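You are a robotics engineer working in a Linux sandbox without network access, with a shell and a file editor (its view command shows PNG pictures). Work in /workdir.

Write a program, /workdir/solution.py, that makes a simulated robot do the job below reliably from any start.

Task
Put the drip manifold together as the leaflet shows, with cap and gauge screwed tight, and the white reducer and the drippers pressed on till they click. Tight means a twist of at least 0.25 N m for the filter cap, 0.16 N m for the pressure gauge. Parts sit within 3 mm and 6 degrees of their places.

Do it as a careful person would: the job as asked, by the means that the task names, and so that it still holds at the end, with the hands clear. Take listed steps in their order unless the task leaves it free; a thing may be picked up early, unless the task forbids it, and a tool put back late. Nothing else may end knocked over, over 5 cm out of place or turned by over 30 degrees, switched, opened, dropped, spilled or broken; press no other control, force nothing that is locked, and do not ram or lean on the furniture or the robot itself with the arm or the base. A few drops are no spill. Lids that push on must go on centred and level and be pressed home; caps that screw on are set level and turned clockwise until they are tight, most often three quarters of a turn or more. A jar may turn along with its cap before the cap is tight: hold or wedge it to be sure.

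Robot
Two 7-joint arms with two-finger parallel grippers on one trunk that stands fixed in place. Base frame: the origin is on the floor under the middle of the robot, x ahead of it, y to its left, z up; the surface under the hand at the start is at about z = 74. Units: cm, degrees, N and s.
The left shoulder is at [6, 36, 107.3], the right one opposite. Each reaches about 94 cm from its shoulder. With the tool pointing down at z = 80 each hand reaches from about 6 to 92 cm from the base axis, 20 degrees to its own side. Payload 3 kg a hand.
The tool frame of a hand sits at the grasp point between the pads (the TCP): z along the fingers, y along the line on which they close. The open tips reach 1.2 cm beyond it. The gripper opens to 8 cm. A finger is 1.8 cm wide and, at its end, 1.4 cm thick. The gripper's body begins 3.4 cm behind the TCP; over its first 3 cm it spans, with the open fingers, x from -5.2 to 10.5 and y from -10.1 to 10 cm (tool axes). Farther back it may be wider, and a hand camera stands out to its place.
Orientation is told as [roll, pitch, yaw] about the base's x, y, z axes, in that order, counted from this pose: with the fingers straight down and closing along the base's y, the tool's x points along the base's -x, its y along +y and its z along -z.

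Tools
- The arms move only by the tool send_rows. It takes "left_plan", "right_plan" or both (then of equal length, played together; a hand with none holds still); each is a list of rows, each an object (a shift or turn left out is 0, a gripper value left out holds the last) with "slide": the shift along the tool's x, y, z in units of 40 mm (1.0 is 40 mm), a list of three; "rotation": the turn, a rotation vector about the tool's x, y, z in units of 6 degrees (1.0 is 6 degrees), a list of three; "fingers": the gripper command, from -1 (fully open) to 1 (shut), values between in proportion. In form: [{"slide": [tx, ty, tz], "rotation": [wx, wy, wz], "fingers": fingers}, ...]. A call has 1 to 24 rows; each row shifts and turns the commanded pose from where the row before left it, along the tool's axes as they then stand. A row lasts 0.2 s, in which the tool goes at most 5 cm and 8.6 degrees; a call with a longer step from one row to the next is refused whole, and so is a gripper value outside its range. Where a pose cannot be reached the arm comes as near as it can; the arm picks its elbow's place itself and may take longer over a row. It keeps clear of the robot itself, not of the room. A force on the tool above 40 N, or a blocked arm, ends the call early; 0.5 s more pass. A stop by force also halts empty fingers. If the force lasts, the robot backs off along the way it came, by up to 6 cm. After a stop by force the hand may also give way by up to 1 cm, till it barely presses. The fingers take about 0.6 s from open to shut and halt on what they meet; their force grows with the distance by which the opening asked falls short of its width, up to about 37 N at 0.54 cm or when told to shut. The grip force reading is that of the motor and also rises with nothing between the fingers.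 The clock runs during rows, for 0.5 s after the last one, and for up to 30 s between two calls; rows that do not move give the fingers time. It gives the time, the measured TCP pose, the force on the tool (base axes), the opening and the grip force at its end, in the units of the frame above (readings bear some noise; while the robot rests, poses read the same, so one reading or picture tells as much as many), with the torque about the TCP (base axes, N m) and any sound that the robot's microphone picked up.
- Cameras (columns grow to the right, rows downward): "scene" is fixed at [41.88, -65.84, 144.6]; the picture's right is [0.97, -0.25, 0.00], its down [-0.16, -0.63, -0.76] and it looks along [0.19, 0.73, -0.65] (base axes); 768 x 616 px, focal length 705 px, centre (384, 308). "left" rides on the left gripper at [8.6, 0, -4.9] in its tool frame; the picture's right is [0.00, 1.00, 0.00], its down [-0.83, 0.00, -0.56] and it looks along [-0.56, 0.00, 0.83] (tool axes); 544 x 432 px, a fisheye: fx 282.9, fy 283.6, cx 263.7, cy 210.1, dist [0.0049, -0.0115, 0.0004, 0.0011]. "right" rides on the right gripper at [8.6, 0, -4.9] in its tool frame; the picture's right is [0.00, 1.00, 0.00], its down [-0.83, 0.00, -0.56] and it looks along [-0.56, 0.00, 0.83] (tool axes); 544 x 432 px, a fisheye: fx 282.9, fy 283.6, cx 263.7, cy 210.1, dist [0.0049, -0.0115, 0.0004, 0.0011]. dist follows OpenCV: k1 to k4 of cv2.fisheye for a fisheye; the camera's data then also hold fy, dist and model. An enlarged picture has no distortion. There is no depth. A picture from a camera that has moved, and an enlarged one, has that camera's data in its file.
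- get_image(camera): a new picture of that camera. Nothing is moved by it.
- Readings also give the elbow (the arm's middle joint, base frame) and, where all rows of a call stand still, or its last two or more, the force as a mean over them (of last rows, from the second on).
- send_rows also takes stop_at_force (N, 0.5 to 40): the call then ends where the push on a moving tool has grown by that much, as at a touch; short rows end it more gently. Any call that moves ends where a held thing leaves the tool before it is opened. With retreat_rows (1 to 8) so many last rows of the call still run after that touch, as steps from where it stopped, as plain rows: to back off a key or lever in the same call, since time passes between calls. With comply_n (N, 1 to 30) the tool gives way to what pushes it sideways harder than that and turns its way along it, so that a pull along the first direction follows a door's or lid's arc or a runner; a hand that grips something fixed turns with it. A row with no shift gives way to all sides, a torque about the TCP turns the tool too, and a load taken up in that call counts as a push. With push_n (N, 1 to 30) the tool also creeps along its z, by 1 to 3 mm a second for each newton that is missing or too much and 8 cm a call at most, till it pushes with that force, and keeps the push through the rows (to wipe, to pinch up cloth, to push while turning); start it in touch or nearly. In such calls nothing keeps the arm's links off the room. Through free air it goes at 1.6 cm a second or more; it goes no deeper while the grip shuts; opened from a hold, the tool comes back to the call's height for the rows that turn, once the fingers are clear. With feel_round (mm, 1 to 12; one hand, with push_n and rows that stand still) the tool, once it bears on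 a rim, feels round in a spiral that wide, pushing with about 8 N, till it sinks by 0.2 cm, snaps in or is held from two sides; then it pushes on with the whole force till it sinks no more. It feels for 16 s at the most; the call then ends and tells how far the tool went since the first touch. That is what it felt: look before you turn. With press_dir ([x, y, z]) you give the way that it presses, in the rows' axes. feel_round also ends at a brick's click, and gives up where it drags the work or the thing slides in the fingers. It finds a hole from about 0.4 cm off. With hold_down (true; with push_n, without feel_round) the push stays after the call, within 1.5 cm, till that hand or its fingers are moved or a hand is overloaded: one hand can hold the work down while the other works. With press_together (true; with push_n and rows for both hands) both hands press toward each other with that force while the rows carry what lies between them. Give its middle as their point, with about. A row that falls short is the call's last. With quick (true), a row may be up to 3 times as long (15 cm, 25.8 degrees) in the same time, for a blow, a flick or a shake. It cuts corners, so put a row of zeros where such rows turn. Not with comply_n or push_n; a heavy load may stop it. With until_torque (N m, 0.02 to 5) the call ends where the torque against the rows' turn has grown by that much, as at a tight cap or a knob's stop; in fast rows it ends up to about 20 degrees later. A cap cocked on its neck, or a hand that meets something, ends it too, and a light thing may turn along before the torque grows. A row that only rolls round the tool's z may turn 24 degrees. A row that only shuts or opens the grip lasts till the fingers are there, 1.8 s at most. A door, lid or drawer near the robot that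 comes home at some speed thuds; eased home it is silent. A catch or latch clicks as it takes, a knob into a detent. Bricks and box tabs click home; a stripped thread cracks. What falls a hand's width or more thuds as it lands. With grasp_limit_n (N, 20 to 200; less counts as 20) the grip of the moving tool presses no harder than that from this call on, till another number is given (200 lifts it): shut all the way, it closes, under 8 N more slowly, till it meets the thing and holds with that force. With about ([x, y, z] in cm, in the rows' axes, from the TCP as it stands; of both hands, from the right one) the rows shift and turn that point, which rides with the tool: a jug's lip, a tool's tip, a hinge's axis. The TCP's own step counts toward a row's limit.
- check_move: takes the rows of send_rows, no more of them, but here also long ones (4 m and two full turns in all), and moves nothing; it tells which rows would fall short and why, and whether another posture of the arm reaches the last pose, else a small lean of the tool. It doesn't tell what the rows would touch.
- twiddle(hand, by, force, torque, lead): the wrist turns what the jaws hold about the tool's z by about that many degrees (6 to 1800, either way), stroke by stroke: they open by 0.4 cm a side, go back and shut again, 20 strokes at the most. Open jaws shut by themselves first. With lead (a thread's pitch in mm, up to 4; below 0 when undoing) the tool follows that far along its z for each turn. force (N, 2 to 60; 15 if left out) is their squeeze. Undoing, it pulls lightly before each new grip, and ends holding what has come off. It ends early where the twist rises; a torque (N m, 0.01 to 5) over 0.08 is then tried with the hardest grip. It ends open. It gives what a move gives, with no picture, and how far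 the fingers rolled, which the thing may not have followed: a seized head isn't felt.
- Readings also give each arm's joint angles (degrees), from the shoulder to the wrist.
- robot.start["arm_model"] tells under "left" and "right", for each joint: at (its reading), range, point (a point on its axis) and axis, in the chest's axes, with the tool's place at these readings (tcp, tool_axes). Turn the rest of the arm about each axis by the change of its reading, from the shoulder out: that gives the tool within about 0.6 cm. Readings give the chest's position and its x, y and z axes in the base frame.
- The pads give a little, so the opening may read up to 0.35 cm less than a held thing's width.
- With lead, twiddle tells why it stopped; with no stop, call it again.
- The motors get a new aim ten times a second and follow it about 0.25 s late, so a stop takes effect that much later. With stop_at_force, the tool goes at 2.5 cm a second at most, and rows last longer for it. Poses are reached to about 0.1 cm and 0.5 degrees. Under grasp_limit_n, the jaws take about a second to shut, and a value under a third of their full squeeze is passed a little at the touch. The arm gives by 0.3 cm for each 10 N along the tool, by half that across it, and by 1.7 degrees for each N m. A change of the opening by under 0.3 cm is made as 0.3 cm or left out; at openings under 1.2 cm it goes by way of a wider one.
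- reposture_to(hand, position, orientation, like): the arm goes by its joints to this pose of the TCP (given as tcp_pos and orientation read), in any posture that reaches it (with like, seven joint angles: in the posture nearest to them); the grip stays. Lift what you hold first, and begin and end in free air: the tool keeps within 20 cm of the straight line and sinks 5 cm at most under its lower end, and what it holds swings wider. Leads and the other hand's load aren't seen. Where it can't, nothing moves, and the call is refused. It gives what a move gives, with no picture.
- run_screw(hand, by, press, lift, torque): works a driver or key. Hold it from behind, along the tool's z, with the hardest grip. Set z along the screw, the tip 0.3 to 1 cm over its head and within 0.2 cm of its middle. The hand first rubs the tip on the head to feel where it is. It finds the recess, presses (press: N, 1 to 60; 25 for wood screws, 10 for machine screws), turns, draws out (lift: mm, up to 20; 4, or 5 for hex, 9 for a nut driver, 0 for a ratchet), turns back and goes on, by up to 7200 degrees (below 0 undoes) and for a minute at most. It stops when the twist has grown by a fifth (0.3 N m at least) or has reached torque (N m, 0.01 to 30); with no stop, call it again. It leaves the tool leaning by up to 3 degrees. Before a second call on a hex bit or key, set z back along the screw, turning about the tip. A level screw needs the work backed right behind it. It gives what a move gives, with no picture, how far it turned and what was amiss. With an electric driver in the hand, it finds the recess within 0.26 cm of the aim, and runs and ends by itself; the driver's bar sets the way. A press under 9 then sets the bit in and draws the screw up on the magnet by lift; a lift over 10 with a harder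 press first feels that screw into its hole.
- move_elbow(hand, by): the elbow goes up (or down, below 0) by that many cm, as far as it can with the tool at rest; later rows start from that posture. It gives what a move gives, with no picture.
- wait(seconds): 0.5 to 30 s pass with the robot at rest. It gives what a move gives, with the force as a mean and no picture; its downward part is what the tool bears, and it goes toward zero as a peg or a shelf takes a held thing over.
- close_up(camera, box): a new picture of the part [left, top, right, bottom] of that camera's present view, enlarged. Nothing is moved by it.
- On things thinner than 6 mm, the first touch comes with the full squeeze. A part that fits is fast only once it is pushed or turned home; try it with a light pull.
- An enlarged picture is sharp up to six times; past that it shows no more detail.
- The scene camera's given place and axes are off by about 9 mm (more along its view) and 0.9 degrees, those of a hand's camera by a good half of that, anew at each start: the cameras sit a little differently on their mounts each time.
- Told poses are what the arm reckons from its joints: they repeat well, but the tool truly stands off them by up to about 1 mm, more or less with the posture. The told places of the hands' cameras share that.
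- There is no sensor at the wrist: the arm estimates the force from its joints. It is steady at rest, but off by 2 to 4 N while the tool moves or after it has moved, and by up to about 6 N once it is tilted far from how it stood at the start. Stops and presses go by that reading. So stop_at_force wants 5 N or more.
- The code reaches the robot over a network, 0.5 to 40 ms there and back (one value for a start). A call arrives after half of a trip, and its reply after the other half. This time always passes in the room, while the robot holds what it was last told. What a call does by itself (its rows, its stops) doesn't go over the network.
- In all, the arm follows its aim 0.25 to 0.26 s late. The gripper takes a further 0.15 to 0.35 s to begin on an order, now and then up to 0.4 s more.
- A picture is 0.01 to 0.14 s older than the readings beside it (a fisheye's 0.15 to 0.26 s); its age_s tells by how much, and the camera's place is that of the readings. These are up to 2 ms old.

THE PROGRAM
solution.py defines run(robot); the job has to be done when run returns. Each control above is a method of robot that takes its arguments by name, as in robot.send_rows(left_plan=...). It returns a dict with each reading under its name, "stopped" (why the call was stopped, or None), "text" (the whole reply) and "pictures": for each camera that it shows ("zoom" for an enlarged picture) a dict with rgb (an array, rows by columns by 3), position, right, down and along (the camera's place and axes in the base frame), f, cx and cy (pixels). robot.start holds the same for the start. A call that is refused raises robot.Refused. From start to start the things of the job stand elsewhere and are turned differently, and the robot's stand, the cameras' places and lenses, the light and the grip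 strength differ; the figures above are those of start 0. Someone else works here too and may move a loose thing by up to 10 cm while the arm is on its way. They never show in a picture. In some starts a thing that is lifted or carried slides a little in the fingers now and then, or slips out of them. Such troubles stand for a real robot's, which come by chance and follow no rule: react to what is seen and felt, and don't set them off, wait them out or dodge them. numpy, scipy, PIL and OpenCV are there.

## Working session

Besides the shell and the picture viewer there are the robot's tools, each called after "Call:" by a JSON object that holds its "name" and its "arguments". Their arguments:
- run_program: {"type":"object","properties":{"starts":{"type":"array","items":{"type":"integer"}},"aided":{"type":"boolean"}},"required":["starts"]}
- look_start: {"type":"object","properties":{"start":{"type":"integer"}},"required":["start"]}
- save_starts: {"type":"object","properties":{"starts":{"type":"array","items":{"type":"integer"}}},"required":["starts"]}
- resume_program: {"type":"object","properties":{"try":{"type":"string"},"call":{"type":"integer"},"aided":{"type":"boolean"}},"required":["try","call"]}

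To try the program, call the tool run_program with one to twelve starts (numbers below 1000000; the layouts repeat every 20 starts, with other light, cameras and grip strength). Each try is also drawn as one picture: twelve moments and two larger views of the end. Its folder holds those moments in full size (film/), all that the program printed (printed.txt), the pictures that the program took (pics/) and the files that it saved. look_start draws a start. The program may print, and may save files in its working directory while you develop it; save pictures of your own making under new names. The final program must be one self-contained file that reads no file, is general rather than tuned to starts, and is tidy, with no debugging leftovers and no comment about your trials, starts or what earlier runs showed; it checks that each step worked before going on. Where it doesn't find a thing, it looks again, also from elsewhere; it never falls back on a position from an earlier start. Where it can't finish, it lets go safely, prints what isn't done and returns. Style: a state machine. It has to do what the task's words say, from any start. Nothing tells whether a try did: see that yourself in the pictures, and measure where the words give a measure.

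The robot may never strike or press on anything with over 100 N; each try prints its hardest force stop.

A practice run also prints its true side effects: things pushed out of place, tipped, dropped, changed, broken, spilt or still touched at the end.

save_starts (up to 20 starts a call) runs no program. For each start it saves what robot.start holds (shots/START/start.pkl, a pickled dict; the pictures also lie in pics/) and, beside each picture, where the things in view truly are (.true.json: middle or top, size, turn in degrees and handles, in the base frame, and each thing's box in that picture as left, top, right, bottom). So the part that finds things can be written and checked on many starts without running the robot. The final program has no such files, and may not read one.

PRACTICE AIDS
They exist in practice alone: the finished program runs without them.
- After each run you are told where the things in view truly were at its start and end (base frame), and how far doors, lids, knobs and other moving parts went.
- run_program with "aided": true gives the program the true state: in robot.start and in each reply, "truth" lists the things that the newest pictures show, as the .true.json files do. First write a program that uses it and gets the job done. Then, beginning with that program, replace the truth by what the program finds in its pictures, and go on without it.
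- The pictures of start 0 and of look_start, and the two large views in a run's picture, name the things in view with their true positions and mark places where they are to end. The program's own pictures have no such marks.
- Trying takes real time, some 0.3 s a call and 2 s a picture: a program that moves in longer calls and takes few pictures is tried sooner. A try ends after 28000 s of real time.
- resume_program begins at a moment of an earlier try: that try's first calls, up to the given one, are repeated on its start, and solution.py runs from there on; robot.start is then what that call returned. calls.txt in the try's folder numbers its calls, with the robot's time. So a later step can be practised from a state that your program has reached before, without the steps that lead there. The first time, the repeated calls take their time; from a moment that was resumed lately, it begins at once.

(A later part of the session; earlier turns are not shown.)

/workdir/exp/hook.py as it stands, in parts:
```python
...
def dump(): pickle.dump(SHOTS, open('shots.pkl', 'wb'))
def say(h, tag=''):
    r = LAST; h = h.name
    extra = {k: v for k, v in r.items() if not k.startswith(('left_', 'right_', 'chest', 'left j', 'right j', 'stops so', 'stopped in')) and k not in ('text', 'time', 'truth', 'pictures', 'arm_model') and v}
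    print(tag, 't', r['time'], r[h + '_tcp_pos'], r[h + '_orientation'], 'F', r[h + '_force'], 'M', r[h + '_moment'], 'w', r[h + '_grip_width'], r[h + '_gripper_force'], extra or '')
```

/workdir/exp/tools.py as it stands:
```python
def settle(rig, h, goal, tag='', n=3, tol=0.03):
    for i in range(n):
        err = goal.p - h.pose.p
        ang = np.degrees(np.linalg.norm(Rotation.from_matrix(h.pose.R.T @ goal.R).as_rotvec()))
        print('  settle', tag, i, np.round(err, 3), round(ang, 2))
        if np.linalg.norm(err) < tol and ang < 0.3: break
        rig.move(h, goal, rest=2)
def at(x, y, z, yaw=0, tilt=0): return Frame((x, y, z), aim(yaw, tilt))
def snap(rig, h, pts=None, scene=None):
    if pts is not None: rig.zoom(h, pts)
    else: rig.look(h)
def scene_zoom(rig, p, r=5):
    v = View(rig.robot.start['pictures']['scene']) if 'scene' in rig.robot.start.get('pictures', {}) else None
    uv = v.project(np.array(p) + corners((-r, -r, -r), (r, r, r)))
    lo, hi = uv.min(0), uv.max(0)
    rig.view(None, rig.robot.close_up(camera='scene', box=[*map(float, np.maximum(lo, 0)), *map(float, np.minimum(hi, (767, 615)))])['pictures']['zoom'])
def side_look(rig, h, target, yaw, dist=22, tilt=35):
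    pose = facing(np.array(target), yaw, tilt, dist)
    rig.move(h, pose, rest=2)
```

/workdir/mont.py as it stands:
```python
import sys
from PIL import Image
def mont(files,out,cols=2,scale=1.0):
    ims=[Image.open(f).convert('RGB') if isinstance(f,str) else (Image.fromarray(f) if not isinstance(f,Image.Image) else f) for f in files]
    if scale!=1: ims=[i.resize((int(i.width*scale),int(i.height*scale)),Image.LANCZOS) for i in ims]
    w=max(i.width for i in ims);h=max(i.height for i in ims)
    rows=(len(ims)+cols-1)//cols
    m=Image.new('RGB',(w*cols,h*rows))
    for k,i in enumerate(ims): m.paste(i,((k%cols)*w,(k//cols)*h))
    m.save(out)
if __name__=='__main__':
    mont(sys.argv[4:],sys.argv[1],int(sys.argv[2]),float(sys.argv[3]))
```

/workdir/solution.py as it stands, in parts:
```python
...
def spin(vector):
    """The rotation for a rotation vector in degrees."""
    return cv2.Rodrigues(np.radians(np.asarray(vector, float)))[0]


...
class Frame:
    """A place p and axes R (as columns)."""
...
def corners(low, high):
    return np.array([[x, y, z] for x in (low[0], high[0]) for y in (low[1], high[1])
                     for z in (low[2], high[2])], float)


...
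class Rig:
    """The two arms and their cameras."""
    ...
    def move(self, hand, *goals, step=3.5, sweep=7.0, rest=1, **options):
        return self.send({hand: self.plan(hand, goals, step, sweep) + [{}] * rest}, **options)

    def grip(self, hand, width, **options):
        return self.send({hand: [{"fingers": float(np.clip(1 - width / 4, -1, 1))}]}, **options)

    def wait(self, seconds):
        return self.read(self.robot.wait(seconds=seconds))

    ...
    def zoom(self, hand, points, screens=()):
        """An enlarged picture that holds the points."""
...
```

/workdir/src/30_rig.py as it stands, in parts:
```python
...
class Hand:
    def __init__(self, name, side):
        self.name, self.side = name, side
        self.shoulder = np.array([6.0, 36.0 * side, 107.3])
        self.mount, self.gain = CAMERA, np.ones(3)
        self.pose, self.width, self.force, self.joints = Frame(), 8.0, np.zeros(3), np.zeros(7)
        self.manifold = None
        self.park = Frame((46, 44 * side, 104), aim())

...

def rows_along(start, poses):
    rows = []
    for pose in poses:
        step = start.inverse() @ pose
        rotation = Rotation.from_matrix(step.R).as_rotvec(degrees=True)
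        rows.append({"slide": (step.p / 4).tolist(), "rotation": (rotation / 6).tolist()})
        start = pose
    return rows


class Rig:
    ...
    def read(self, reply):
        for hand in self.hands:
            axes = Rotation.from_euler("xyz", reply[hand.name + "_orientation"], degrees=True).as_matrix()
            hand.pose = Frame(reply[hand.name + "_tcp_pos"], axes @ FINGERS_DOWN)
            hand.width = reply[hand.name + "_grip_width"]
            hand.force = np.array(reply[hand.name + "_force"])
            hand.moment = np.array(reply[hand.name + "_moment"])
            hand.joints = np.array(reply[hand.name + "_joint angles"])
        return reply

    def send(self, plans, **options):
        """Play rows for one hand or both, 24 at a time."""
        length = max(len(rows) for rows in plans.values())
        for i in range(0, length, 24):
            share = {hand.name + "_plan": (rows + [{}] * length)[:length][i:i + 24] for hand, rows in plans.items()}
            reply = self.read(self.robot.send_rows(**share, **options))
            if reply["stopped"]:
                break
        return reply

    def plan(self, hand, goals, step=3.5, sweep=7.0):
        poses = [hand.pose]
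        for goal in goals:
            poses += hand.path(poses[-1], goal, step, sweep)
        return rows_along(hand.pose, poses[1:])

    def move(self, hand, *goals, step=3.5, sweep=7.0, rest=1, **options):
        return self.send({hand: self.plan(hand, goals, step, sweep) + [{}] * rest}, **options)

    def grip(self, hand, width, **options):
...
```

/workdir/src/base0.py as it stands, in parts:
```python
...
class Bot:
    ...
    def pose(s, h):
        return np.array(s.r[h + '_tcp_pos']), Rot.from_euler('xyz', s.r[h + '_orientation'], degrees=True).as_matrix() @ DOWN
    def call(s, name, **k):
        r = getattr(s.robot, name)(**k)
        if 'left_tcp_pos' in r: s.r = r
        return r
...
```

Call:
{"name": "run_program", "arguments": {"starts": [10,16,17]}}

```text
start 10: the program ran to its end; ended at 28 s after 18 calls; force stops 1, the hardest at 40 N; side effects: dm seal is still touched; picture: runs/012_start10/film.png
truly, at the start (base frame, cm): mesh filter middle [58.3, 2.4, 77.0], turned 87.0 degrees; rubber seal middle [58.0, 37.2, 76.2], turned -90.0 degrees; filter cap middle [45.6, 33.7, 75.9], turned -139.0 degrees; pressure gauge middle [57.7, 21.1, 75.6], turned -39.0 degrees; pressure reducer middle [74.2, 40.6, 75.5], turned -111.0 degrees; dripper middle [49.8, 11.6, 75.0], turned 142.0 degrees; dripper middle [55.2, 10.5, 75.0], turned -5.0 degrees; dripper middle [76.2, 0.0, 75.0], turned 90.0 degrees; dripper middle [67.6, -27.3, 75.0], turned -117.0 degrees; dripper middle [73.4, -10.4, 75.0], turned 139.0 degrees; dripper middle [56.0, -29.4, 75.0], turned -155.0 degrees; leaflet middle [89.7, 13.2, 87.3], turned -87.0 degrees
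truly, at the end (base frame, cm): mesh filter middle [58.3, 2.4, 77.0], turned 87.0 degrees; rubber seal middle [58.0, 37.2, 76.6], turned -86.0 degrees; filter cap middle [45.6, 33.7, 75.9], turned -139.0 degrees; pressure gauge middle [57.7, 21.1, 75.6], turned -39.0 degrees; pressure reducer middle [74.2, 40.6, 75.5], turned -111.0 degrees; dripper middle [49.8, 11.6, 75.0], turned 142.0 degrees; dripper middle [55.2, 10.5, 75.0], turned -5.0 degrees; dripper middle [76.2, 0.0, 75.0], turned 90.0 degrees; dripper middle [67.6, -27.3, 75.0], turned -117.0 degrees; dripper middle [73.4, -10.4, 75.0], turned 139.0 degrees; dripper middle [56.0, -29.4, 75.0], turned -155.0 degrees; leaflet middle [89.7, 13.2, 87.3], turned -87.0 degrees
grip t 12.2 [58.0, 37.19, 77.02] [0.0, 0.1, -0.1] F [-1.3, 1.4, -1.4] M [-0.17, -0.16, -0.01] w 4.94 19.2 
  lifted t 14.2 [57.98, 37.23, 77.79] [0.0, -0.2, -0.1] F [-1.0, 0.1, -2.4] M [-0.04, -0.13, -0.06] w 2.34 14.3 
  carried t 18.0 [58.01, 37.18, 79.01] [0.0, -0.2, -0.1] F [0.5, 0.8, 1.1] M [-0.15, 0.06, -0.05] w 2.29 17.1 
grip t 26.4 [58.01, 37.19, 77.1] [-0.4, 0.2, -0.1] F [3.1, 1.3, 1.3] M [-0.17, 0.33, -0.03] w 4.91 18.1 
  lifted t 27.8 [58.04, 37.24, 77.6] [0.0, -0.2, -0.1] F [2.6, 0.4, 1.6] M [-0.08, 0.27, -0.01] w 2.39 9.9 {'stopped': 'stopped in row 5 (left hand): the force on the tool passed its limit at 40 N (the readings are from after the stop); the commanded pose is now the measured one'}

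start 16: the program ran to its end; ended at 30 s after 18 calls; force stops 0; side effects: dm seal is still touched; picture: runs/012_start16/film.png
truly, at the start (base frame, cm): mesh filter middle [48.6, 28.5, 77.0], turned 99.0 degrees; rubber seal middle [58.0, 37.1, 76.2], turned -90.0 degrees; filter cap middle [73.1, 31.0, 75.9], turned 69.0 degrees; pressure gauge middle [58.8, 13.8, 75.6], turned 98.0 degrees; pressure reducer middle [43.1, 42.3, 75.5], turned 25.0 degrees; dripper middle [54.6, -5.1, 75.0], turned -122.0 degrees; dripper middle [45.9, 8.0, 75.0], turned -56.0 degrees; dripper middle [51.6, -14.9, 75.0], turned -49.0 degrees; dripper middle [75.5, -0.5, 75.0], turned 82.0 degrees; dripper middle [60.2, 4.0, 75.0], turned 174.0 degrees; dripper middle [68.8, -27.5, 75.0], turned -44.0 degrees
truly, at the end (base frame, cm): mesh filter middle [48.6, 28.5, 77.0], turned 99.0 degrees; rubber seal middle [58.3, 38.4, 76.1], turned -107.0 degrees; filter cap middle [73.1, 31.0, 75.9], turned 69.0 degrees; pressure gauge middle [58.8, 13.8, 75.6], turned 98.0 degrees; pressure reducer middle [43.1, 42.3, 75.5], turned 25.0 degrees; dripper middle [54.6, -5.1, 75.0], turned -122.0 degrees; dripper middle [45.9, 8.0, 75.0], turned -56.0 degrees; dripper middle [51.6, -14.9, 75.0], turned -49.0 degrees; dripper middle [75.5, -0.5, 75.0], turned 82.0 degrees; dripper middle [60.2, 4.0, 75.0], turned 174.0 degrees; dripper middle [68.8, -27.5, 75.0], turned -44.0 degrees; leaflet middle [92.5, 9.8, 87.3], turned -94.0 degrees
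grip t 13.4 [57.96, 37.14, 76.98] [0.0, 0.0, 0.0] F [-0.5, -0.5, 0.6] M [-0.09, 0.0, 0.0] w 4.92 20.2 
  lifted t 15.3 [58.04, 37.21, 77.86] [0.1, 0.0, 0.0] F [-0.2, -1.0, -0.6] M [0.05, -0.12, -0.09] w 2.31 13.3 
  carried t 19.1 [58.04, 37.15, 79.07] [-0.3, -0.1, 0.0] F [-0.1, -0.6, -0.3] M [0.09, 0.0, 0.07] w 2.24 18.8 
grip t 27.9 [57.96, 37.16, 77.15] [-0.1, -0.5, 0.0] F [-1.1, -1.2, -0.1] M [0.15, -0.17, 0.0] w 4.75 18.8 
  lifted t 29.6 [57.99, 37.25, 77.95] [0.2, 0.1, 0.0] F [-0.3, -1.0, 0.4] M [0.21, -0.03, 0.03] w 2.23 0.2 {'stopped': 'stopped in row 6 (left hand): the held thing left the tool; the commanded pose is now the measured one'}

start 17: the program ran to its end; ended at 30 s after 18 calls; force stops 0; side effects: none; picture: runs/012_start17/film.png
truly, at the start (base frame, cm): mesh filter middle [58.4, 14.2, 77.0], turned 146.0 degrees; rubber seal middle [58.0, 37.2, 76.2], turned -90.0 degrees; filter cap middle [80.7, 41.1, 75.9], turned -25.0 degrees; pressure gauge middle [62.7, 45.7, 75.6], turned -165.0 degrees; pressure reducer middle [71.2, 30.9, 75.5], turned 84.0 degrees; dripper middle [53.5, 11.1, 75.0], turned 155.0 degrees; dripper middle [59.3, -20.8, 75.0], turned 78.0 degrees; dripper middle [45.3, -18.9, 75.0], turned -95.0 degrees; dripper middle [56.5, -14.7, 75.0], turned 79.0 degrees; dripper middle [58.0, -2.8, 75.0], turned -26.0 degrees; dripper middle [41.6, 7.8, 75.0], turned 173.0 degrees
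truly, at the end (base frame, cm): mesh filter middle [58.4, 14.2, 77.0], turned 146.0 degrees; rubber seal middle [58.1, 37.1, 76.2], turned -73.0 degrees; filter cap middle [80.7, 41.1, 75.9], turned -25.0 degrees; pressure gauge middle [62.7, 45.7, 75.6], turned -165.0 degrees; pressure reducer middle [71.2, 30.9, 75.5], turned 84.0 degrees; dripper middle [53.5, 11.1, 75.0], turned 155.0 degrees; dripper middle [59.3, -20.8, 75.0], turned 78.0 degrees; dripper middle [45.3, -18.9, 75.0], turned -95.0 degrees; dripper middle [56.5, -14.7, 75.0], turned 79.0 degrees; dripper middle [58.0, -2.8, 75.0], turned -26.0 degrees; dripper middle [41.6, 7.8, 75.0], turned 173.0 degrees; leaflet middle [92.9, 9.5, 87.3], turned -103.0 degrees
grip t 14.0 [58.0, 37.15, 77.07] [0.2, 0.1, -0.5] F [-0.4, 2.3, 4.0] M [-0.17, 0.14, 0.06] w 4.91 21.8 
  lifted t 16.1 [57.99, 37.25, 77.78] [0.0, -0.1, 0.2] F [-1.3, -0.8, 2.8] M [0.03, 0.08, -0.01] w 2.4 8.8 
  carried t 19.9 [57.99, 37.19, 79.02] [-0.1, 0.2, -0.2] F [-2.4, 0.1, 0.5] M [-0.04, -0.17, 0.11] w 2.25 18.1 
grip t 28.4 [57.98, 37.2, 77.12] [0.0, 0.2, -0.2] F [-0.8, -0.6, 1.3] M [0.08, -0.04, 0.0] w 4.77 21.0 
  lifted t 30.4 [58.0, 37.23, 77.99] [0.1, 0.1, 0.2] F [-0.9, 0.3, 0.4] M [0.02, 0.14, -0.06] w 1.34 0.1 {'stopped': 'stopped in row 7 (left hand): the held thing left the tool; the commanded pose is now the measured one'}
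```

```bash
cd /workdir
python3 mont.py v/a.png 3 0.8 runs/012_start1[067]/pics/*zoom.png
cat > exp/e4.py <<'E'
def run(robot):
    rig = Rig(robot); L, R = rig.hands
    try: go(rig, L, R)
    finally: dump()
def go(rig, L, R):
    rig.move(R, R.park)
    own = lambda: L.pose(corners((-3, -4, -0.5), (3, 4, 6)))
    S = (58.0, 37.2)
    rig.move(L, at(*S, 85)); rig.grip(L, 6.0)
    z = 77.0
    for w in (4.7, 4.6, 4.8, 4.4):
        rig.move(L, at(*S, z), rest=2); rig.move(L, at(*S, z), rest=2)
        rig.grip(L, w); rig.wait(0.5); say(L, 'grip %s' % w)
        r = rig.move(L, at(*S, z + 0.8), step=0.3, stop_at_force=10); say(L, '  lifted')
        if r['stopped']: break
        r = rig.move(L, at(*S, z + 10)); r2 = rig.move(L, at(*S, z + 2)); say(L, '  carried'); rig.zoom(L, own())
        if r['stopped'] or r2['stopped']: break
        rig.move(L, at(*S, z + 0.05), step=0.5, stop_at_force=6); say(L, '  put'); rig.grip(L, 6.0)
E
cat src/[1-4]*.py exp/hook.py exp/tools.py exp/e4.py > solution.py
```

```text
(no output)
```

View /workdir/v/a.png

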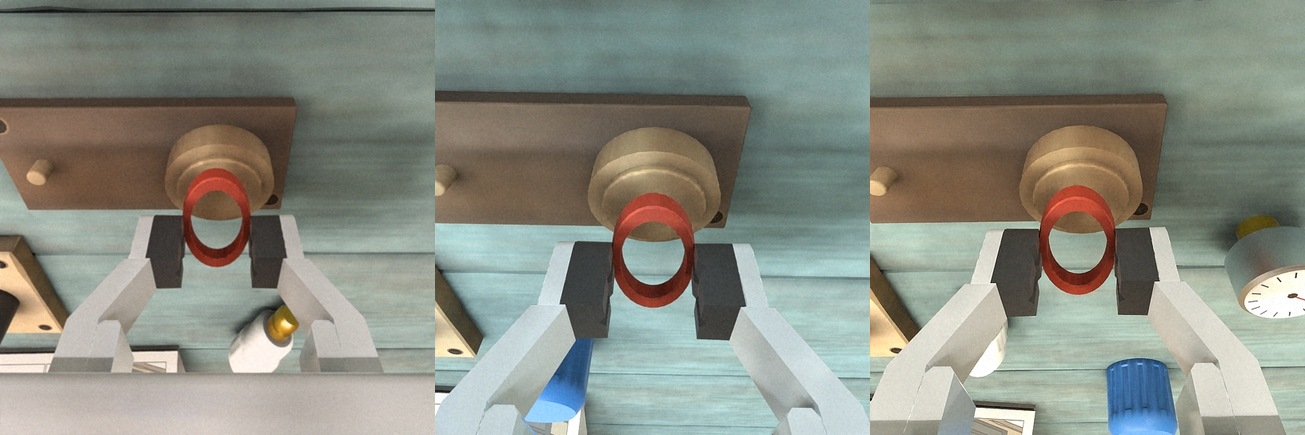

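Call:
{"name": "run_program", "arguments": {"starts": [10,17]}}

```text
start 10: the program ran to its end; ended at 14 s after 8 calls; force stops 0; side effects: none; picture: runs/013_start10/film.png
truly, at the start (base frame, cm): mesh filter middle [58.3, 2.4, 77.0], turned 87.0 degrees; rubber seal middle [58.0, 37.2, 76.2], turned -90.0 degrees; filter cap middle [45.6, 33.7, 75.9], turned -139.0 degrees; pressure gauge middle [57.7, 21.1, 75.6], turned -39.0 degrees; pressure reducer middle [74.2, 40.6, 75.5], turned -111.0 degrees; dripper middle [49.8, 11.6, 75.0], turned 142.0 degrees; dripper middle [55.2, 10.5, 75.0], turned -5.0 degrees; dripper middle [76.2, 0.0, 75.0], turned 90.0 degrees; dripper middle [67.6, -27.3, 75.0], turned -117.0 degrees; dripper middle [73.4, -10.4, 75.0], turned 139.0 degrees; dripper middle [56.0, -29.4, 75.0], turned -155.0 degrees; leaflet middle [89.7, 13.2, 87.3], turned -87.0 degrees
truly, at the end (base frame, cm): mesh filter middle [58.3, 2.4, 77.0], turned 87.0 degrees; rubber seal middle [58.0, 37.2, 76.2], turned -89.0 degrees; filter cap middle [45.6, 33.7, 75.9], turned -139.0 degrees; pressure gauge middle [57.7, 21.1, 75.6], turned -39.0 degrees; pressure reducer middle [74.2, 40.6, 75.5], turned -111.0 degrees; dripper middle [49.8, 11.6, 75.0], turned 142.0 degrees; dripper middle [55.2, 10.5, 75.0], turned -5.0 degrees; dripper middle [76.2, 0.0, 75.0], turned 90.0 degrees; dripper middle [67.6, -27.3, 75.0], turned -117.0 degrees; dripper middle [73.4, -10.4, 75.0], turned 139.0 degrees; dripper middle [56.0, -29.4, 75.0], turned -155.0 degrees; leaflet middle [89.7, 13.2, 87.3], turned -87.0 degrees
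grip 4.7 t 11.8 [58.0, 37.19, 77.02] [0.0, 0.1, -0.4] F [-0.2, 1.8, -1.1] M [-0.16, -0.06, 0.04] w 4.97 6.1 
  lifted t 13.6 [58.0, 37.21, 77.77] [0.0, 0.0, 0.1] F [-0.4, 0.8, -2.4] M [-0.09, -0.04, 0.04] w 4.71 0.0 {'stopped': 'stopped in row 7 (left hand): the held thing left the tool; the commanded pose is now the measured one'}

start 17: the program ran to its end; ended at 14 s after 8 calls; force stops 0; side effects: dm seal is still touched; picture: runs/013_start17/film.png
truly, at the start (base frame, cm): mesh filter middle [58.4, 14.2, 77.0], turned 146.0 degrees; rubber seal middle [58.0, 37.2, 76.2], turned -90.0 degrees; filter cap middle [80.7, 41.1, 75.9], turned -25.0 degrees; pressure gauge middle [62.7, 45.7, 75.6], turned -165.0 degrees; pressure reducer middle [71.2, 30.9, 75.5], turned 84.0 degrees; dripper middle [53.5, 11.1, 75.0], turned 155.0 degrees; dripper middle [59.3, -20.8, 75.0], turned 78.0 degrees; dripper middle [45.3, -18.9, 75.0], turned -95.0 degrees; dripper middle [56.5, -14.7, 75.0], turned 79.0 degrees; dripper middle [58.0, -2.8, 75.0], turned -26.0 degrees; dripper middle [41.6, 7.8, 75.0], turned 173.0 degrees
truly, at the end (base frame, cm): mesh filter middle [58.4, 14.2, 77.0], turned 146.0 degrees; rubber seal middle [58.0, 37.1, 76.3], turned -89.0 degrees; filter cap middle [80.7, 41.1, 75.9], turned -25.0 degrees; pressure gauge middle [62.7, 45.7, 75.6], turned -165.0 degrees; pressure reducer middle [71.2, 30.9, 75.5], turned 84.0 degrees; dripper middle [53.5, 11.1, 75.0], turned 155.0 degrees; dripper middle [59.3, -20.8, 75.0], turned 78.0 degrees; dripper middle [45.3, -18.9, 75.0], turned -95.0 degrees; dripper middle [56.5, -14.7, 75.0], turned 79.0 degrees; dripper middle [58.0, -2.8, 75.0], turned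 -26.0 degrees; dripper middle [41.6, 7.8, 75.0], turned 173.0 degrees; leaflet middle [92.9, 9.5, 87.3], turned -103.0 degrees
grip 4.7 t 12.7 [57.98, 37.15, 77.04] [0.0, -0.1, -0.4] F [-0.1, 1.9, 1.4] M [-0.08, 0.14, 0.04] w 4.95 12.7 
  lifted t 13.8 [57.99, 37.15, 77.54] [-0.3, 0.3, 0.1] F [1.0, 1.1, -1.9] M [-0.01, 0.26, 0.02] w 4.65 0.6 {'stopped': 'stopped in row 4 (left hand): the held thing left the tool; the commanded pose is now the measured one'}
```

```bash
cd /workdir && cat > exp/e4.py <<'E'
def run(robot):
    rig = Rig(robot); L, R = rig.hands
    try: go(rig, L, R)
    finally: dump()
def brief(tag, r): print(tag, 'z', r['left_tcp_pos'][2], 'w', r['left_grip_width'], r['left_gripper_force'], (r['stopped'] or '')[:70], r.get('heard', ''))
def go(rig, L, R):
    rig.move(R, R.park)
    own = lambda: L.pose(corners((-3, -4, -0.5), (3, 4, 3)))
    S = (58.0, 37.2)
    rig.move(L, at(*S, 85)); rig.grip(L, 6.0)
    z = 76.95
    for w in (0, 4.0, 3.5):
        rig.move(L, at(*S, z), rest=2); rig.move(L, at(*S, z), rest=2)
        brief('grip %s' % w, rig.grip(L, w, grasp_limit_n=20))
        r = rig.move(L, at(*S, z + 0.7), step=0.3); brief('  lifted', r)
        brief('  wait', rig.wait(1.0)); rig.zoom(L, own())
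        if not r['stopped']:
            for k in np.arange(max(w, 2.0) + 0.32, 4.9, 0.32):
                r = rig.grip(L, k); brief('  open %.2f' % k, r); rig.zoom(L, own())
        rig.grip(L, 6.0); rig.wait(1.0); rig.zoom(L, own())
E
cat src/[1-4]*.py exp/hook.py exp/tools.py exp/e4.py > solution.py
```

```text
(no output)
```

Call:
{"name": "run_program", "arguments": {"starts": [17]}}

```text
start 17: the program ran to its end; ended at 41 s after 34 calls; force stops 0; side effects: none; picture: runs/014_start17/film.png
truly, at the start (base frame, cm): mesh filter middle [58.4, 14.2, 77.0], turned 146.0 degrees; rubber seal middle [58.0, 37.2, 76.2], turned -90.0 degrees; filter cap middle [80.7, 41.1, 75.9], turned -25.0 degrees; pressure gauge middle [62.7, 45.7, 75.6], turned -165.0 degrees; pressure reducer middle [71.2, 30.9, 75.5], turned 84.0 degrees; dripper middle [53.5, 11.1, 75.0], turned 155.0 degrees; dripper middle [59.3, -20.8, 75.0], turned 78.0 degrees; dripper middle [45.3, -18.9, 75.0], turned -95.0 degrees; dripper middle [56.5, -14.7, 75.0], turned 79.0 degrees; dripper middle [58.0, -2.8, 75.0], turned -26.0 degrees; dripper middle [41.6, 7.8, 75.0], turned 173.0 degrees
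truly, at the end (base frame, cm): mesh filter middle [58.4, 14.2, 77.0], turned 146.0 degrees; rubber seal middle [57.9, 37.2, 76.2], turned -77.0 degrees; filter cap middle [80.7, 41.1, 75.9], turned -25.0 degrees; pressure gauge middle [62.7, 45.7, 75.6], turned -165.0 degrees; pressure reducer middle [71.2, 30.9, 75.5], turned 84.0 degrees; dripper middle [53.5, 11.1, 75.0], turned 155.0 degrees; dripper middle [59.3, -20.8, 75.0], turned 78.0 degrees; dripper middle [45.3, -18.9, 75.0], turned -95.0 degrees; dripper middle [56.5, -14.7, 75.0], turned 79.0 degrees; dripper middle [58.0, -2.8, 75.0], turned -26.0 degrees; dripper middle [41.6, 7.8, 75.0], turned 173.0 degrees; leaflet middle [92.9, 9.5, 87.3], turned -103.0 degrees
grip 0 z 76.99 w 4.87 23.1  
  lifted z 77.65 w 2.45 9.4 stopped in row 6 (left hand): the held thing left the tool; the comman 
  wait z 77.66 w 2.29 18.8  
grip 4.0 z 76.95 w 4.93 21.1  
  lifted z 77.66 w 4.04 0.9  
  wait z 77.66 w 4.04 0.8  
  open 4.32 z 77.7 w 4.33 0.0  
  open 4.64 z 77.7 w 4.64 0.0  
grip 3.5 z 76.93 w 4.9 18.8  
  lifted z 77.66 w 3.45 1.6 stopped in row 7 (left hand): the held thing left the tool; the comman 
  wait z 77.65 w 3.45 1.6
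```

```bash
cd /workdir && python3 mont.py v/a.png 4 0.6 runs/014_start17/pics/*zoom.png
```

```text
(no output)
```

View /workdir/v/a.png

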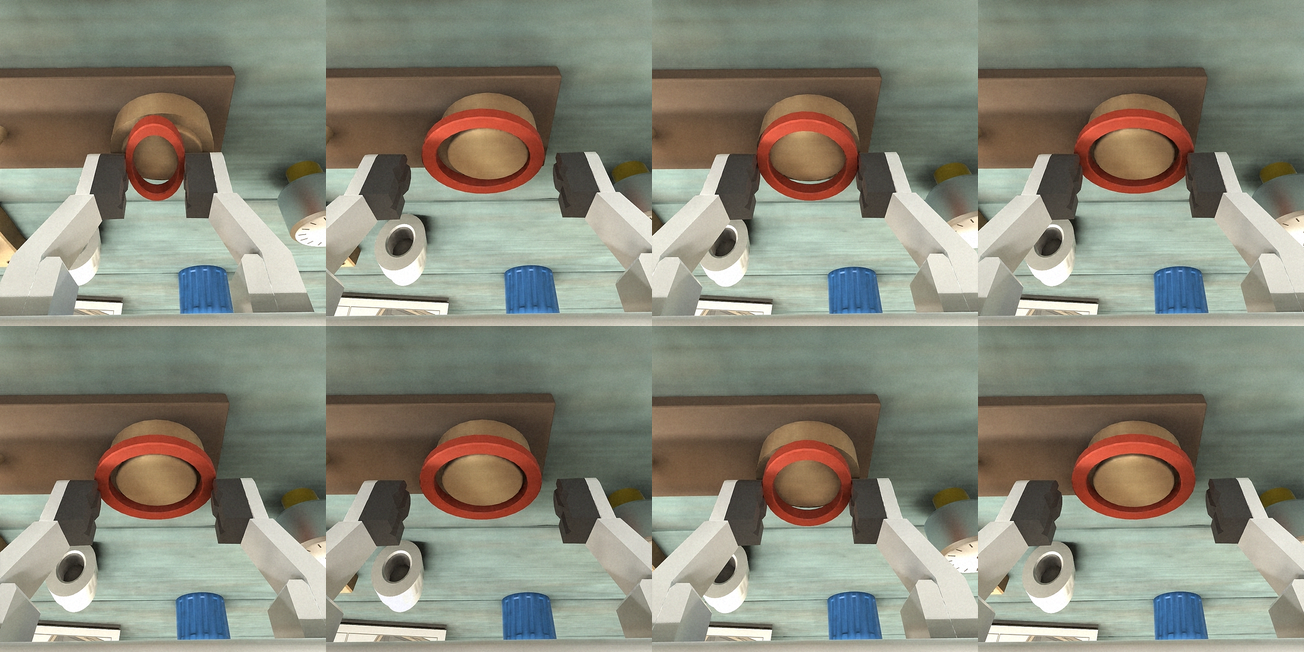

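```bash
cd /workdir
python3 - <<'E'
import re
s=open('/workdir/src/30_rig.py').read()
s=s.replace('''        self.manifold = None
''','''        self.order = self.pose
        self.manifold = None
''')
s=s.replace('''            hand.joints = np.array(reply[hand.name + "_joint angles"])
''','''            hand.joints = np.array(reply[hand.name + "_joint angles"])
            shift, degrees = gap_between(hand.order, hand.pose)
            if shift > 0.25 or degrees > 1.2:
                hand.order = hand.pose
''')
s=s.replace('''            reply = self.read(self.robot.send_rows(**share, **options))
''','''            reply = self.robot.send_rows(**share, **options)
            for hand in plans:
                for row in share[hand.name + "_plan"]:
                    hand.order = hand.order @ Frame(4 * np.array(row.get("slide", (0, 0, 0))), spin(6 * np.array(row.get("rotation", (0, 0, 0)))))
            self.read(reply)
''')
s=s.replace('''        poses = [hand.pose]
''','''        poses = [hand.order]
''').replace("return rows_along(hand.pose, poses[1:])","return rows_along(hand.order, poses[1:])")
s=s.replace('''def rows_along(''','''def gap_between(a, b):
    return np.linalg.norm(a.p - b.p), math.degrees(Rotation.from_matrix(a.R.T @ b.R).magnitude())


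def rows_along(''')
open('/workdir/src/30_rig.py','w').write(s)
E
cat > exp/e4.py <<'E'
def run(robot):
    rig = Rig(robot); L, R = rig.hands
    try: go(rig, L, R)
    finally: dump()
def err(h, tag): print(tag, np.round(h.pose.p - h.order.p, 2), np.round(Rotation.from_matrix(h.pose.R @ h.order.R.T).as_rotvec(degrees=True), 1), 'reset' if h.order is h.pose else '')
def go(rig, L, R):
    H = np.array([69.0, 17.02, 74.0]); G = np.array([69.0, 10.82, 74.0])
    rig.move(R, R.park); err(R, 'park')
    sz = lambda: scene_zoom(rig, H + (0, -2, 8), 5)
    own = lambda: L.pose(corners((-3, -4, -0.5), (3, 4, 6)))
    rig.move(L, at(58.3, 2.4, 90)); err(L, 'a')
    rig.move(L, at(58.3, 2.4, 80.0), rest=2); err(L, 'b')
    r = rig.grip(L, 0, grasp_limit_n=20); err(L, 'grip')
    rig.move(L, at(58.3, 2.4, 92), at(H[0], H[1], 89.5), rest=2); err(L, 'c'); rig.wait(1); err(L, 'wait')
    r = rig.move(L, at(H[0], H[1], 84.1), step=0.5, rest=2, stop_at_force=6); err(L, 'd')
    rig.grip(L, 6.0)
    rig.move(L, at(H[0], H[1], 92), at(58.0, 37.2, 90)); err(L, 'e')
    rig.move(L, at(58.0, 37.2, 76.95), rest=2); err(L, 'f')
    rig.grip(L, 4.15, grasp_limit_n=20)
    rig.move(L, at(58.0, 37.2, 77.55), step=0.12); say(L, 'lifted'); rig.zoom(L, own())
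    rig.move(L, at(58.0, 37.2, 87), at(H[0], H[1], 87), rest=2, step=2); err(L, 'g'); say(L, 'hover')
    rig.zoom(L, own())
    r = rig.move(L, at(H[0], H[1], 83.15), step=0.5, rest=2); err(L, 'h')
    sz(); rig.zoom(L, own())
    rig.grip(L, 6.0); rig.zoom(L, own())
    rig.move(L, at(H[0], H[1], 90)); rig.zoom(L, H + corners((-3, -3, 4), (3, 3, 10))); sz()
    # cap
    C = (45.6, 33.7)
    rig.move(L, at(*C, 90, 100)); rig.grip(L, 7.0); err(L, 'i')
    rig.move(L, at(*C, 76.6, 100), rest=2); err(L, 'j')
    rig.grip(L, 0, grasp_limit_n=200)
    rig.move(L, at(*C, 92, 100), at(H[0], H[1], 88, 90), rest=2); err(L, 'k')
    r = rig.move(L, at(H[0], H[1], 83, 90), step=0.4, rest=2, stop_at_force=6); say(L, 'down')
    for i in range(4):
        r = rig.send({L: [{'rotation': [0, 0, 2.5]}] * 20 + [{}]}, push_n=5, until_torque=0.45); say(L, 'stroke')
        if r['stopped']: break
        rig.grip(L, 6.2); rig.send({L: [{'rotation': [0, 0, -3.85]}] * 13 + [{}]}); rig.grip(L, 0); say(L, 'back')
    sz()
    for tq in (0.2, 0.4, 0.6, 0.9, 1.3):
        rig.grip(L, 6.2); rig.send({L: [{'rotation': [0, 0, -1]}] * 2 + [{}]}); rig.grip(L, 0); say(L, 'regrip')
        r = rig.send({L: [{'rotation': [0, 0, 0.2]}] * 20 + [{}] * 2}, until_torque=tq); say(L, 'tq %s' % tq)
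    rig.grip(L, 7); sz()
E
cat src/[1-4]*.py exp/hook.py exp/tools.py exp/e4.py > solution.py
```

```text
(no output)
```

Call:
{"name": "run_program", "arguments": {"starts": [10]}}

```text
start 10: the program ran to its end; ended at 137 s after 66 calls; force stops 0; side effects: none; picture: runs/015_start10/film.png
truly, at the start (base frame, cm): mesh filter middle [58.3, 2.4, 77.0], turned 87.0 degrees; rubber seal middle [58.0, 37.2, 76.2], turned -90.0 degrees; filter cap middle [45.6, 33.7, 75.9], turned -139.0 degrees; pressure gauge middle [57.7, 21.1, 75.6], turned -39.0 degrees; pressure reducer middle [74.2, 40.6, 75.5], turned -111.0 degrees; dripper middle [49.8, 11.6, 75.0], turned 142.0 degrees; dripper middle [55.2, 10.5, 75.0], turned -5.0 degrees; dripper middle [76.2, 0.0, 75.0], turned 90.0 degrees; dripper middle [67.6, -27.3, 75.0], turned -117.0 degrees; dripper middle [73.4, -10.4, 75.0], turned 139.0 degrees; dripper middle [56.0, -29.4, 75.0], turned -155.0 degrees; leaflet middle [89.7, 13.2, 87.3], turned -87.0 degrees
truly, at the end (base frame, cm): mesh filter middle [69.0, 16.9, 81.0], turned 87.0 degrees; rubber seal middle [58.0, 37.1, 76.2], turned -88.0 degrees; filter cap middle [69.0, 17.0, 82.8], turned -148.0 degrees; pressure gauge middle [57.7, 21.1, 75.6], turned -39.0 degrees; pressure reducer middle [74.2, 40.6, 75.5], turned -111.0 degrees; dripper middle [49.8, 11.6, 75.0], turned 142.0 degrees; dripper middle [55.2, 10.5, 75.0], turned -5.0 degrees; dripper middle [76.2, 0.0, 75.0], turned 90.0 degrees; dripper middle [67.6, -27.3, 75.0], turned -117.0 degrees; dripper middle [73.4, -10.4, 75.0], turned 139.0 degrees; dripper middle [56.0, -29.4, 75.0], turned -155.0 degrees; leaflet middle [89.7, 13.2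, 87.3], turned -87.0 degrees
ft hand): the force on the tool changed by as much as was asked; the commanded pose now lies on the row's line, as far along as the tool got"}
stroke t 65.3 [69.11, 16.97, 83.87] [-0.2, 0.2, 150.1] F [-1.2, 1.6, 4.1] M [-0.06, 0.01, -0.02] w 4.97 22.5 
back t 71.8 [68.98, 16.91, 83.6] [0.1, 0.1, 90.4] F [-0.8, 0.2, -2.0] M [-0.1, -0.08, -0.17] w 4.97 23.1 
stroke t 78.9 [69.1, 16.98, 83.44] [0.0, 0.3, 150.4] F [0.8, 3.9, 4.3] M [-0.43, -0.08, -0.04] w 4.97 22.9 
back t 85.4 [68.98, 16.96, 83.12] [0.0, 0.2, 90.7] F [1.4, -1.2, -1.6] M [0.06, 0.16, 0.02] w 4.97 23.5 
stroke t 90.2 [69.07, 17.01, 82.98] [-0.1, 0.2, 150.7] F [-0.4, 3.8, 4.5] M [-0.27, 0.14, -0.03] w 4.97 22.8 
back t 96.7 [68.99, 16.91, 82.72] [0.1, 0.2, 91.1] F [0.1, -0.4, -1.4] M [-0.12, -0.02, -0.04] w 4.97 22.8 
stroke t 100.1 [68.92, 16.85, 82.56] [0.0, 0.3, -104.8] F [-1.2, 1.6, 1.2] M [-0.22, -0.09, -0.26] w 4.89 23.6 {'stopped': 'stopped in row 14 (left hand): the torque grew by the amount asked; the commanded pose is now the measured one'}
regrip t 103.9 [68.96, 16.8, 82.57] [0.0, 0.2, -92.6] F [0.5, 0.8, -0.8] M [-0.09, 0.12, 0.09] w 4.91 23.2 
tq 0.2 t 104.7 [68.96, 16.8, 82.57] [0.0, 0.2, -93.2] F [0.9, 0.7, -0.2] M [-0.07, 0.21, -0.14] w 4.91 23.3 {'stopped': 'stopped in row 2 (left hand): the torque grew by the amount asked; the commanded pose is now the measured one'}
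regrip t 108.6 [69.0, 16.82, 82.6] [0.0, 0.2, -80.9] F [2.6, 0.6, -1.3] M [0.08, -0.06, -0.15] w 4.94 23.0 
tq 0.4 t 110.2 [68.99, 16.82, 82.6] [0.0, 0.2, -83.4] F [1.3, -0.7, -1.1] M [0.02, -0.03, 0.0] w 4.94 23.2 {'stopped': 'stopped in row 4 (left hand): the torque grew by the amount asked; the commanded pose is now the measured one'}
regrip t 114.1 [69.04, 16.83, 82.58] [-0.1, 0.1, -71.4] F [0.0, 0.0, -2.3] M [0.06, -0.11, -0.05] w 4.81 22.9 
tq 0.6 t 115.5 [69.03, 16.85, 82.58] [-0.1, 0.1, -73.2] F [-0.6, 1.1, -1.8] M [-0.1, -0.1, -0.09] w 4.81 23.1 {'stopped': 'stopped in row 3 (left hand): the torque grew by the amount asked; the commanded pose is now the measured one'}
regrip t 119.4 [69.11, 16.84, 82.57] [-0.1, 0.0, -61.4] F [-0.2, 1.6, 0.2] M [-0.16, -0.14, -0.04] w 4.97 23.5 
tq 0.9 t 126.4 [69.01, 16.8, 82.58] [-0.1, 0.1, -84.0] F [-0.1, 0.4, -2.9] M [-0.25, -0.14, 0.52] w 4.94 22.9 
regrip t 130.2 [69.06, 16.85, 82.57] [-0.2, 0.0, -73.1] F [0.1, 0.5, -1.4] M [-0.05, 0.06, -0.02] w 4.81 23.1 
tq 1.3 t 135.6 [68.94, 16.71, 82.59] [-0.1, 0.0, -96.5] F [-3.2, -1.0, -1.7] M [-0.27, 0.12, 0.35] w 4.91 22.7
```

```bash
cd /workdir && cut -c1-200 runs/015_start10/printed.txt | head -17;  python3 mont.py v/a.png 4 0.5 $(ls runs/015_start10/pics/*zoom.png | head -4)
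```

```text
park [0.   0.01 0.01] [0. 0. 0.] 
a [ 0.01 -0.1   0.03] [0.1 0.1 0.1] 
b [-0.01 -0.09  0.02] [0.  0.  0.1] 
grip [-0.01 -0.09  0.03] [0.  0.  0.1] 
c [-0.08 -0.04  0.04] [-0.   0.1  0.1] 
wait [-0.08 -0.05  0.04] [0.  0.  0.1] 
d [-0.04 -0.06  0.02] [-0.   0.   0.1] 
e [-0.06 -0.05  0.04] [-0.   0.   0.1] 
f [ 0.   -0.04  0.02] [-0.   0.   0.1] 
lifted t 30.6 [57.96, 37.13, 77.53] [0.0, 0.0, 0.1] F [-0.4, 2.3, -2.7] M [-0.41, -0.05, -0.11] w 4.19 1.2 {'stopped': 'stopped in row 8 (left hand): the held thing left the tool; the commanded pose i
g [-0.02 -0.11 -0.01] [-0.   0.   0.1] 
hover t 36.8 [68.98, 16.91, 86.99] [0.0, 0.0, 0.1] F [0.3, 1.2, -2.6] M [-0.21, 0.07, -0.08] w 4.13 0.0 
h [-0.01 -0.1  -0.06] [-0.   0.   0.1] 
i [-0.04 -0.14 -0.1 ] [-0.2 -0.2 -0.1] 
j [-0.09 -0.13 -0.03] [-0.2 -0.2 -0.1] 
k [ 0.   -0.09 -0.03] [-0.2 -0.1  0.3] 
down t 60.5 [68.95, 16.91, 84.02] [-0.1, 0.2, 90.3] F [-0.6, 0.5, -0.6] M [-0.03, -0.04, -0.1] w 4.97 22.6 {'stopped': "stopped in row 14 (left hand): the force on the tool changed by as much as was a
```

View /workdir/v/a.png

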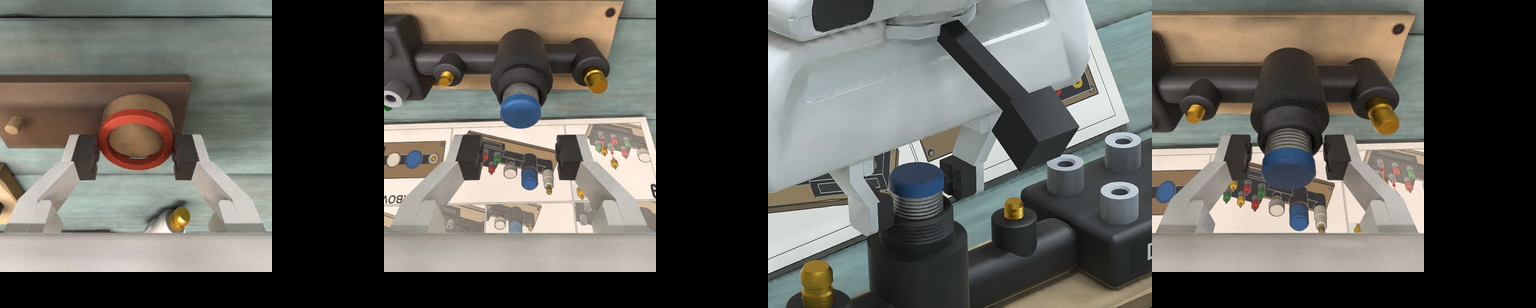

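```bash
cd /workdir
python3 - <<'E'
s=open('/workdir/src/30_rig.py').read()
s=s.replace('''            shift, degrees = gap_between(hand.order, hand.pose)
            if shift > 0.25 or degrees > 1.2:
                hand.order = hand.pose
''','''            shift, degrees = gap_between(hand.order, hand.pose)
            if shift > 0.3 or degrees > 1.2 or "measured one" in (reply.get("stopped") or ""):
                hand.order = hand.pose
''')
s=s.replace('''        return self.send({hand: self.plan(hand, goals, step, sweep) + [{}] * rest}, **options)
''','''        reply = self.send({hand: self.plan(hand, goals, step, sweep) + [{}] * rest}, **options)
        hand.order = blend(hand.order, hand.pose, 0.5)
        return reply
''')
s=s.replace('''def rows_along(''','''def blend(a, b, t):
    return Frame(a.p + t * (b.p - a.p), a.R @ spin(t * Rotation.from_matrix(a.R.T @ b.R).as_rotvec(degrees=True)))


def rows_along(''')
open('/workdir/src/30_rig.py','w').write(s)
E
cat > exp/e4.py <<'E'
def run(robot):
    rig = Rig(robot); L, R = rig.hands
    try: go(rig, L, R)
    finally: dump()
def brief(tag, r): print(tag, r['left_tcp_pos'], 'w', r['left_grip_width'], r['left_gripper_force'], (r['stopped'] or '')[:70], r.get('heard', ''))
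def go(rig, L, R):
    T = {t['name']: t['centre'] for t in rig.robot.start['truth']}
    F, S = T['mesh filter'][:2], T['rubber seal'][:2]
    H = np.array([69.0, S[1] - 20.16, 74.0])
    rig.move(R, R.park)
    sz = lambda: scene_zoom(rig, H + (0, 0, 8), 3.5)
    own = lambda: L.pose(corners((-3, -4, -0.5), (3, 4, 5)))
    rig.move(L, at(*F, 90)); rig.grip(L, 5)
    rig.move(L, at(*F, 80.0), rest=2)
    r = rig.grip(L, 0, grasp_limit_n=20)
    rig.move(L, at(*F, 92), at(H[0], H[1], 89.5), rest=2)
    r = rig.move(L, at(H[0], H[1], 84.1), step=0.5, rest=2, stop_at_force=6)
    rig.grip(L, 6.0)
    rig.move(L, at(H[0], H[1], 92), at(*S, 85))
    rig.move(L, at(*S, 76.95), rest=2)
    brief('grip', rig.grip(L, 0, grasp_limit_n=20))
    brief('lift', rig.move(L, at(*S, 77.7), step=0.3)); brief('wait', rig.wait(0.5)); rig.zoom(L, own())
    # set it on the table, open part way
    P = (S[0] - 7, S[1] - 3)
    brief('up', rig.move(L, at(*S, 80), at(*P, 80), at(*P, 76), step=2)); brief('down', rig.move(L, at(*P, 75.25), step=0.3))
    brief('4.3', rig.grip(L, 4.3)); brief('wait', rig.wait(1)); rig.zoom(L, own())
    brief('lift', rig.move(L, at(*P, 76.2), step=0.3)); rig.zoom(L, own())
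    brief('carry', rig.move(L, at(*P, 86), at(*P, 77), step=2)); rig.zoom(L, own())
    brief('down', rig.move(L, at(*P, 75.25), step=0.3))
    brief('open', rig.grip(L, 6)); rig.wait(0.5); brief('4.3', rig.grip(L, 4.3)); brief('wait', rig.wait(1)); rig.zoom(L, own())
    brief('shut', rig.grip(L, 0)); brief('wait', rig.wait(1)); 
    brief('carry', rig.move(L, at(*P, 77), at(*P, 88), at(H[0], H[1], 88), step=2.5)); rig.zoom(L, own())
    brief('down', rig.move(L, at(H[0], H[1], 85.2), step=0.5)); rig.zoom(L, own()); sz()
    brief('open', rig.grip(L, 5.3)); rig.wait(0.5); rig.zoom(L, own()); sz()
E
cat src/[1-4]*.py exp/hook.py exp/tools.py exp/e4.py > solution.py
```

```text
(no output)
```

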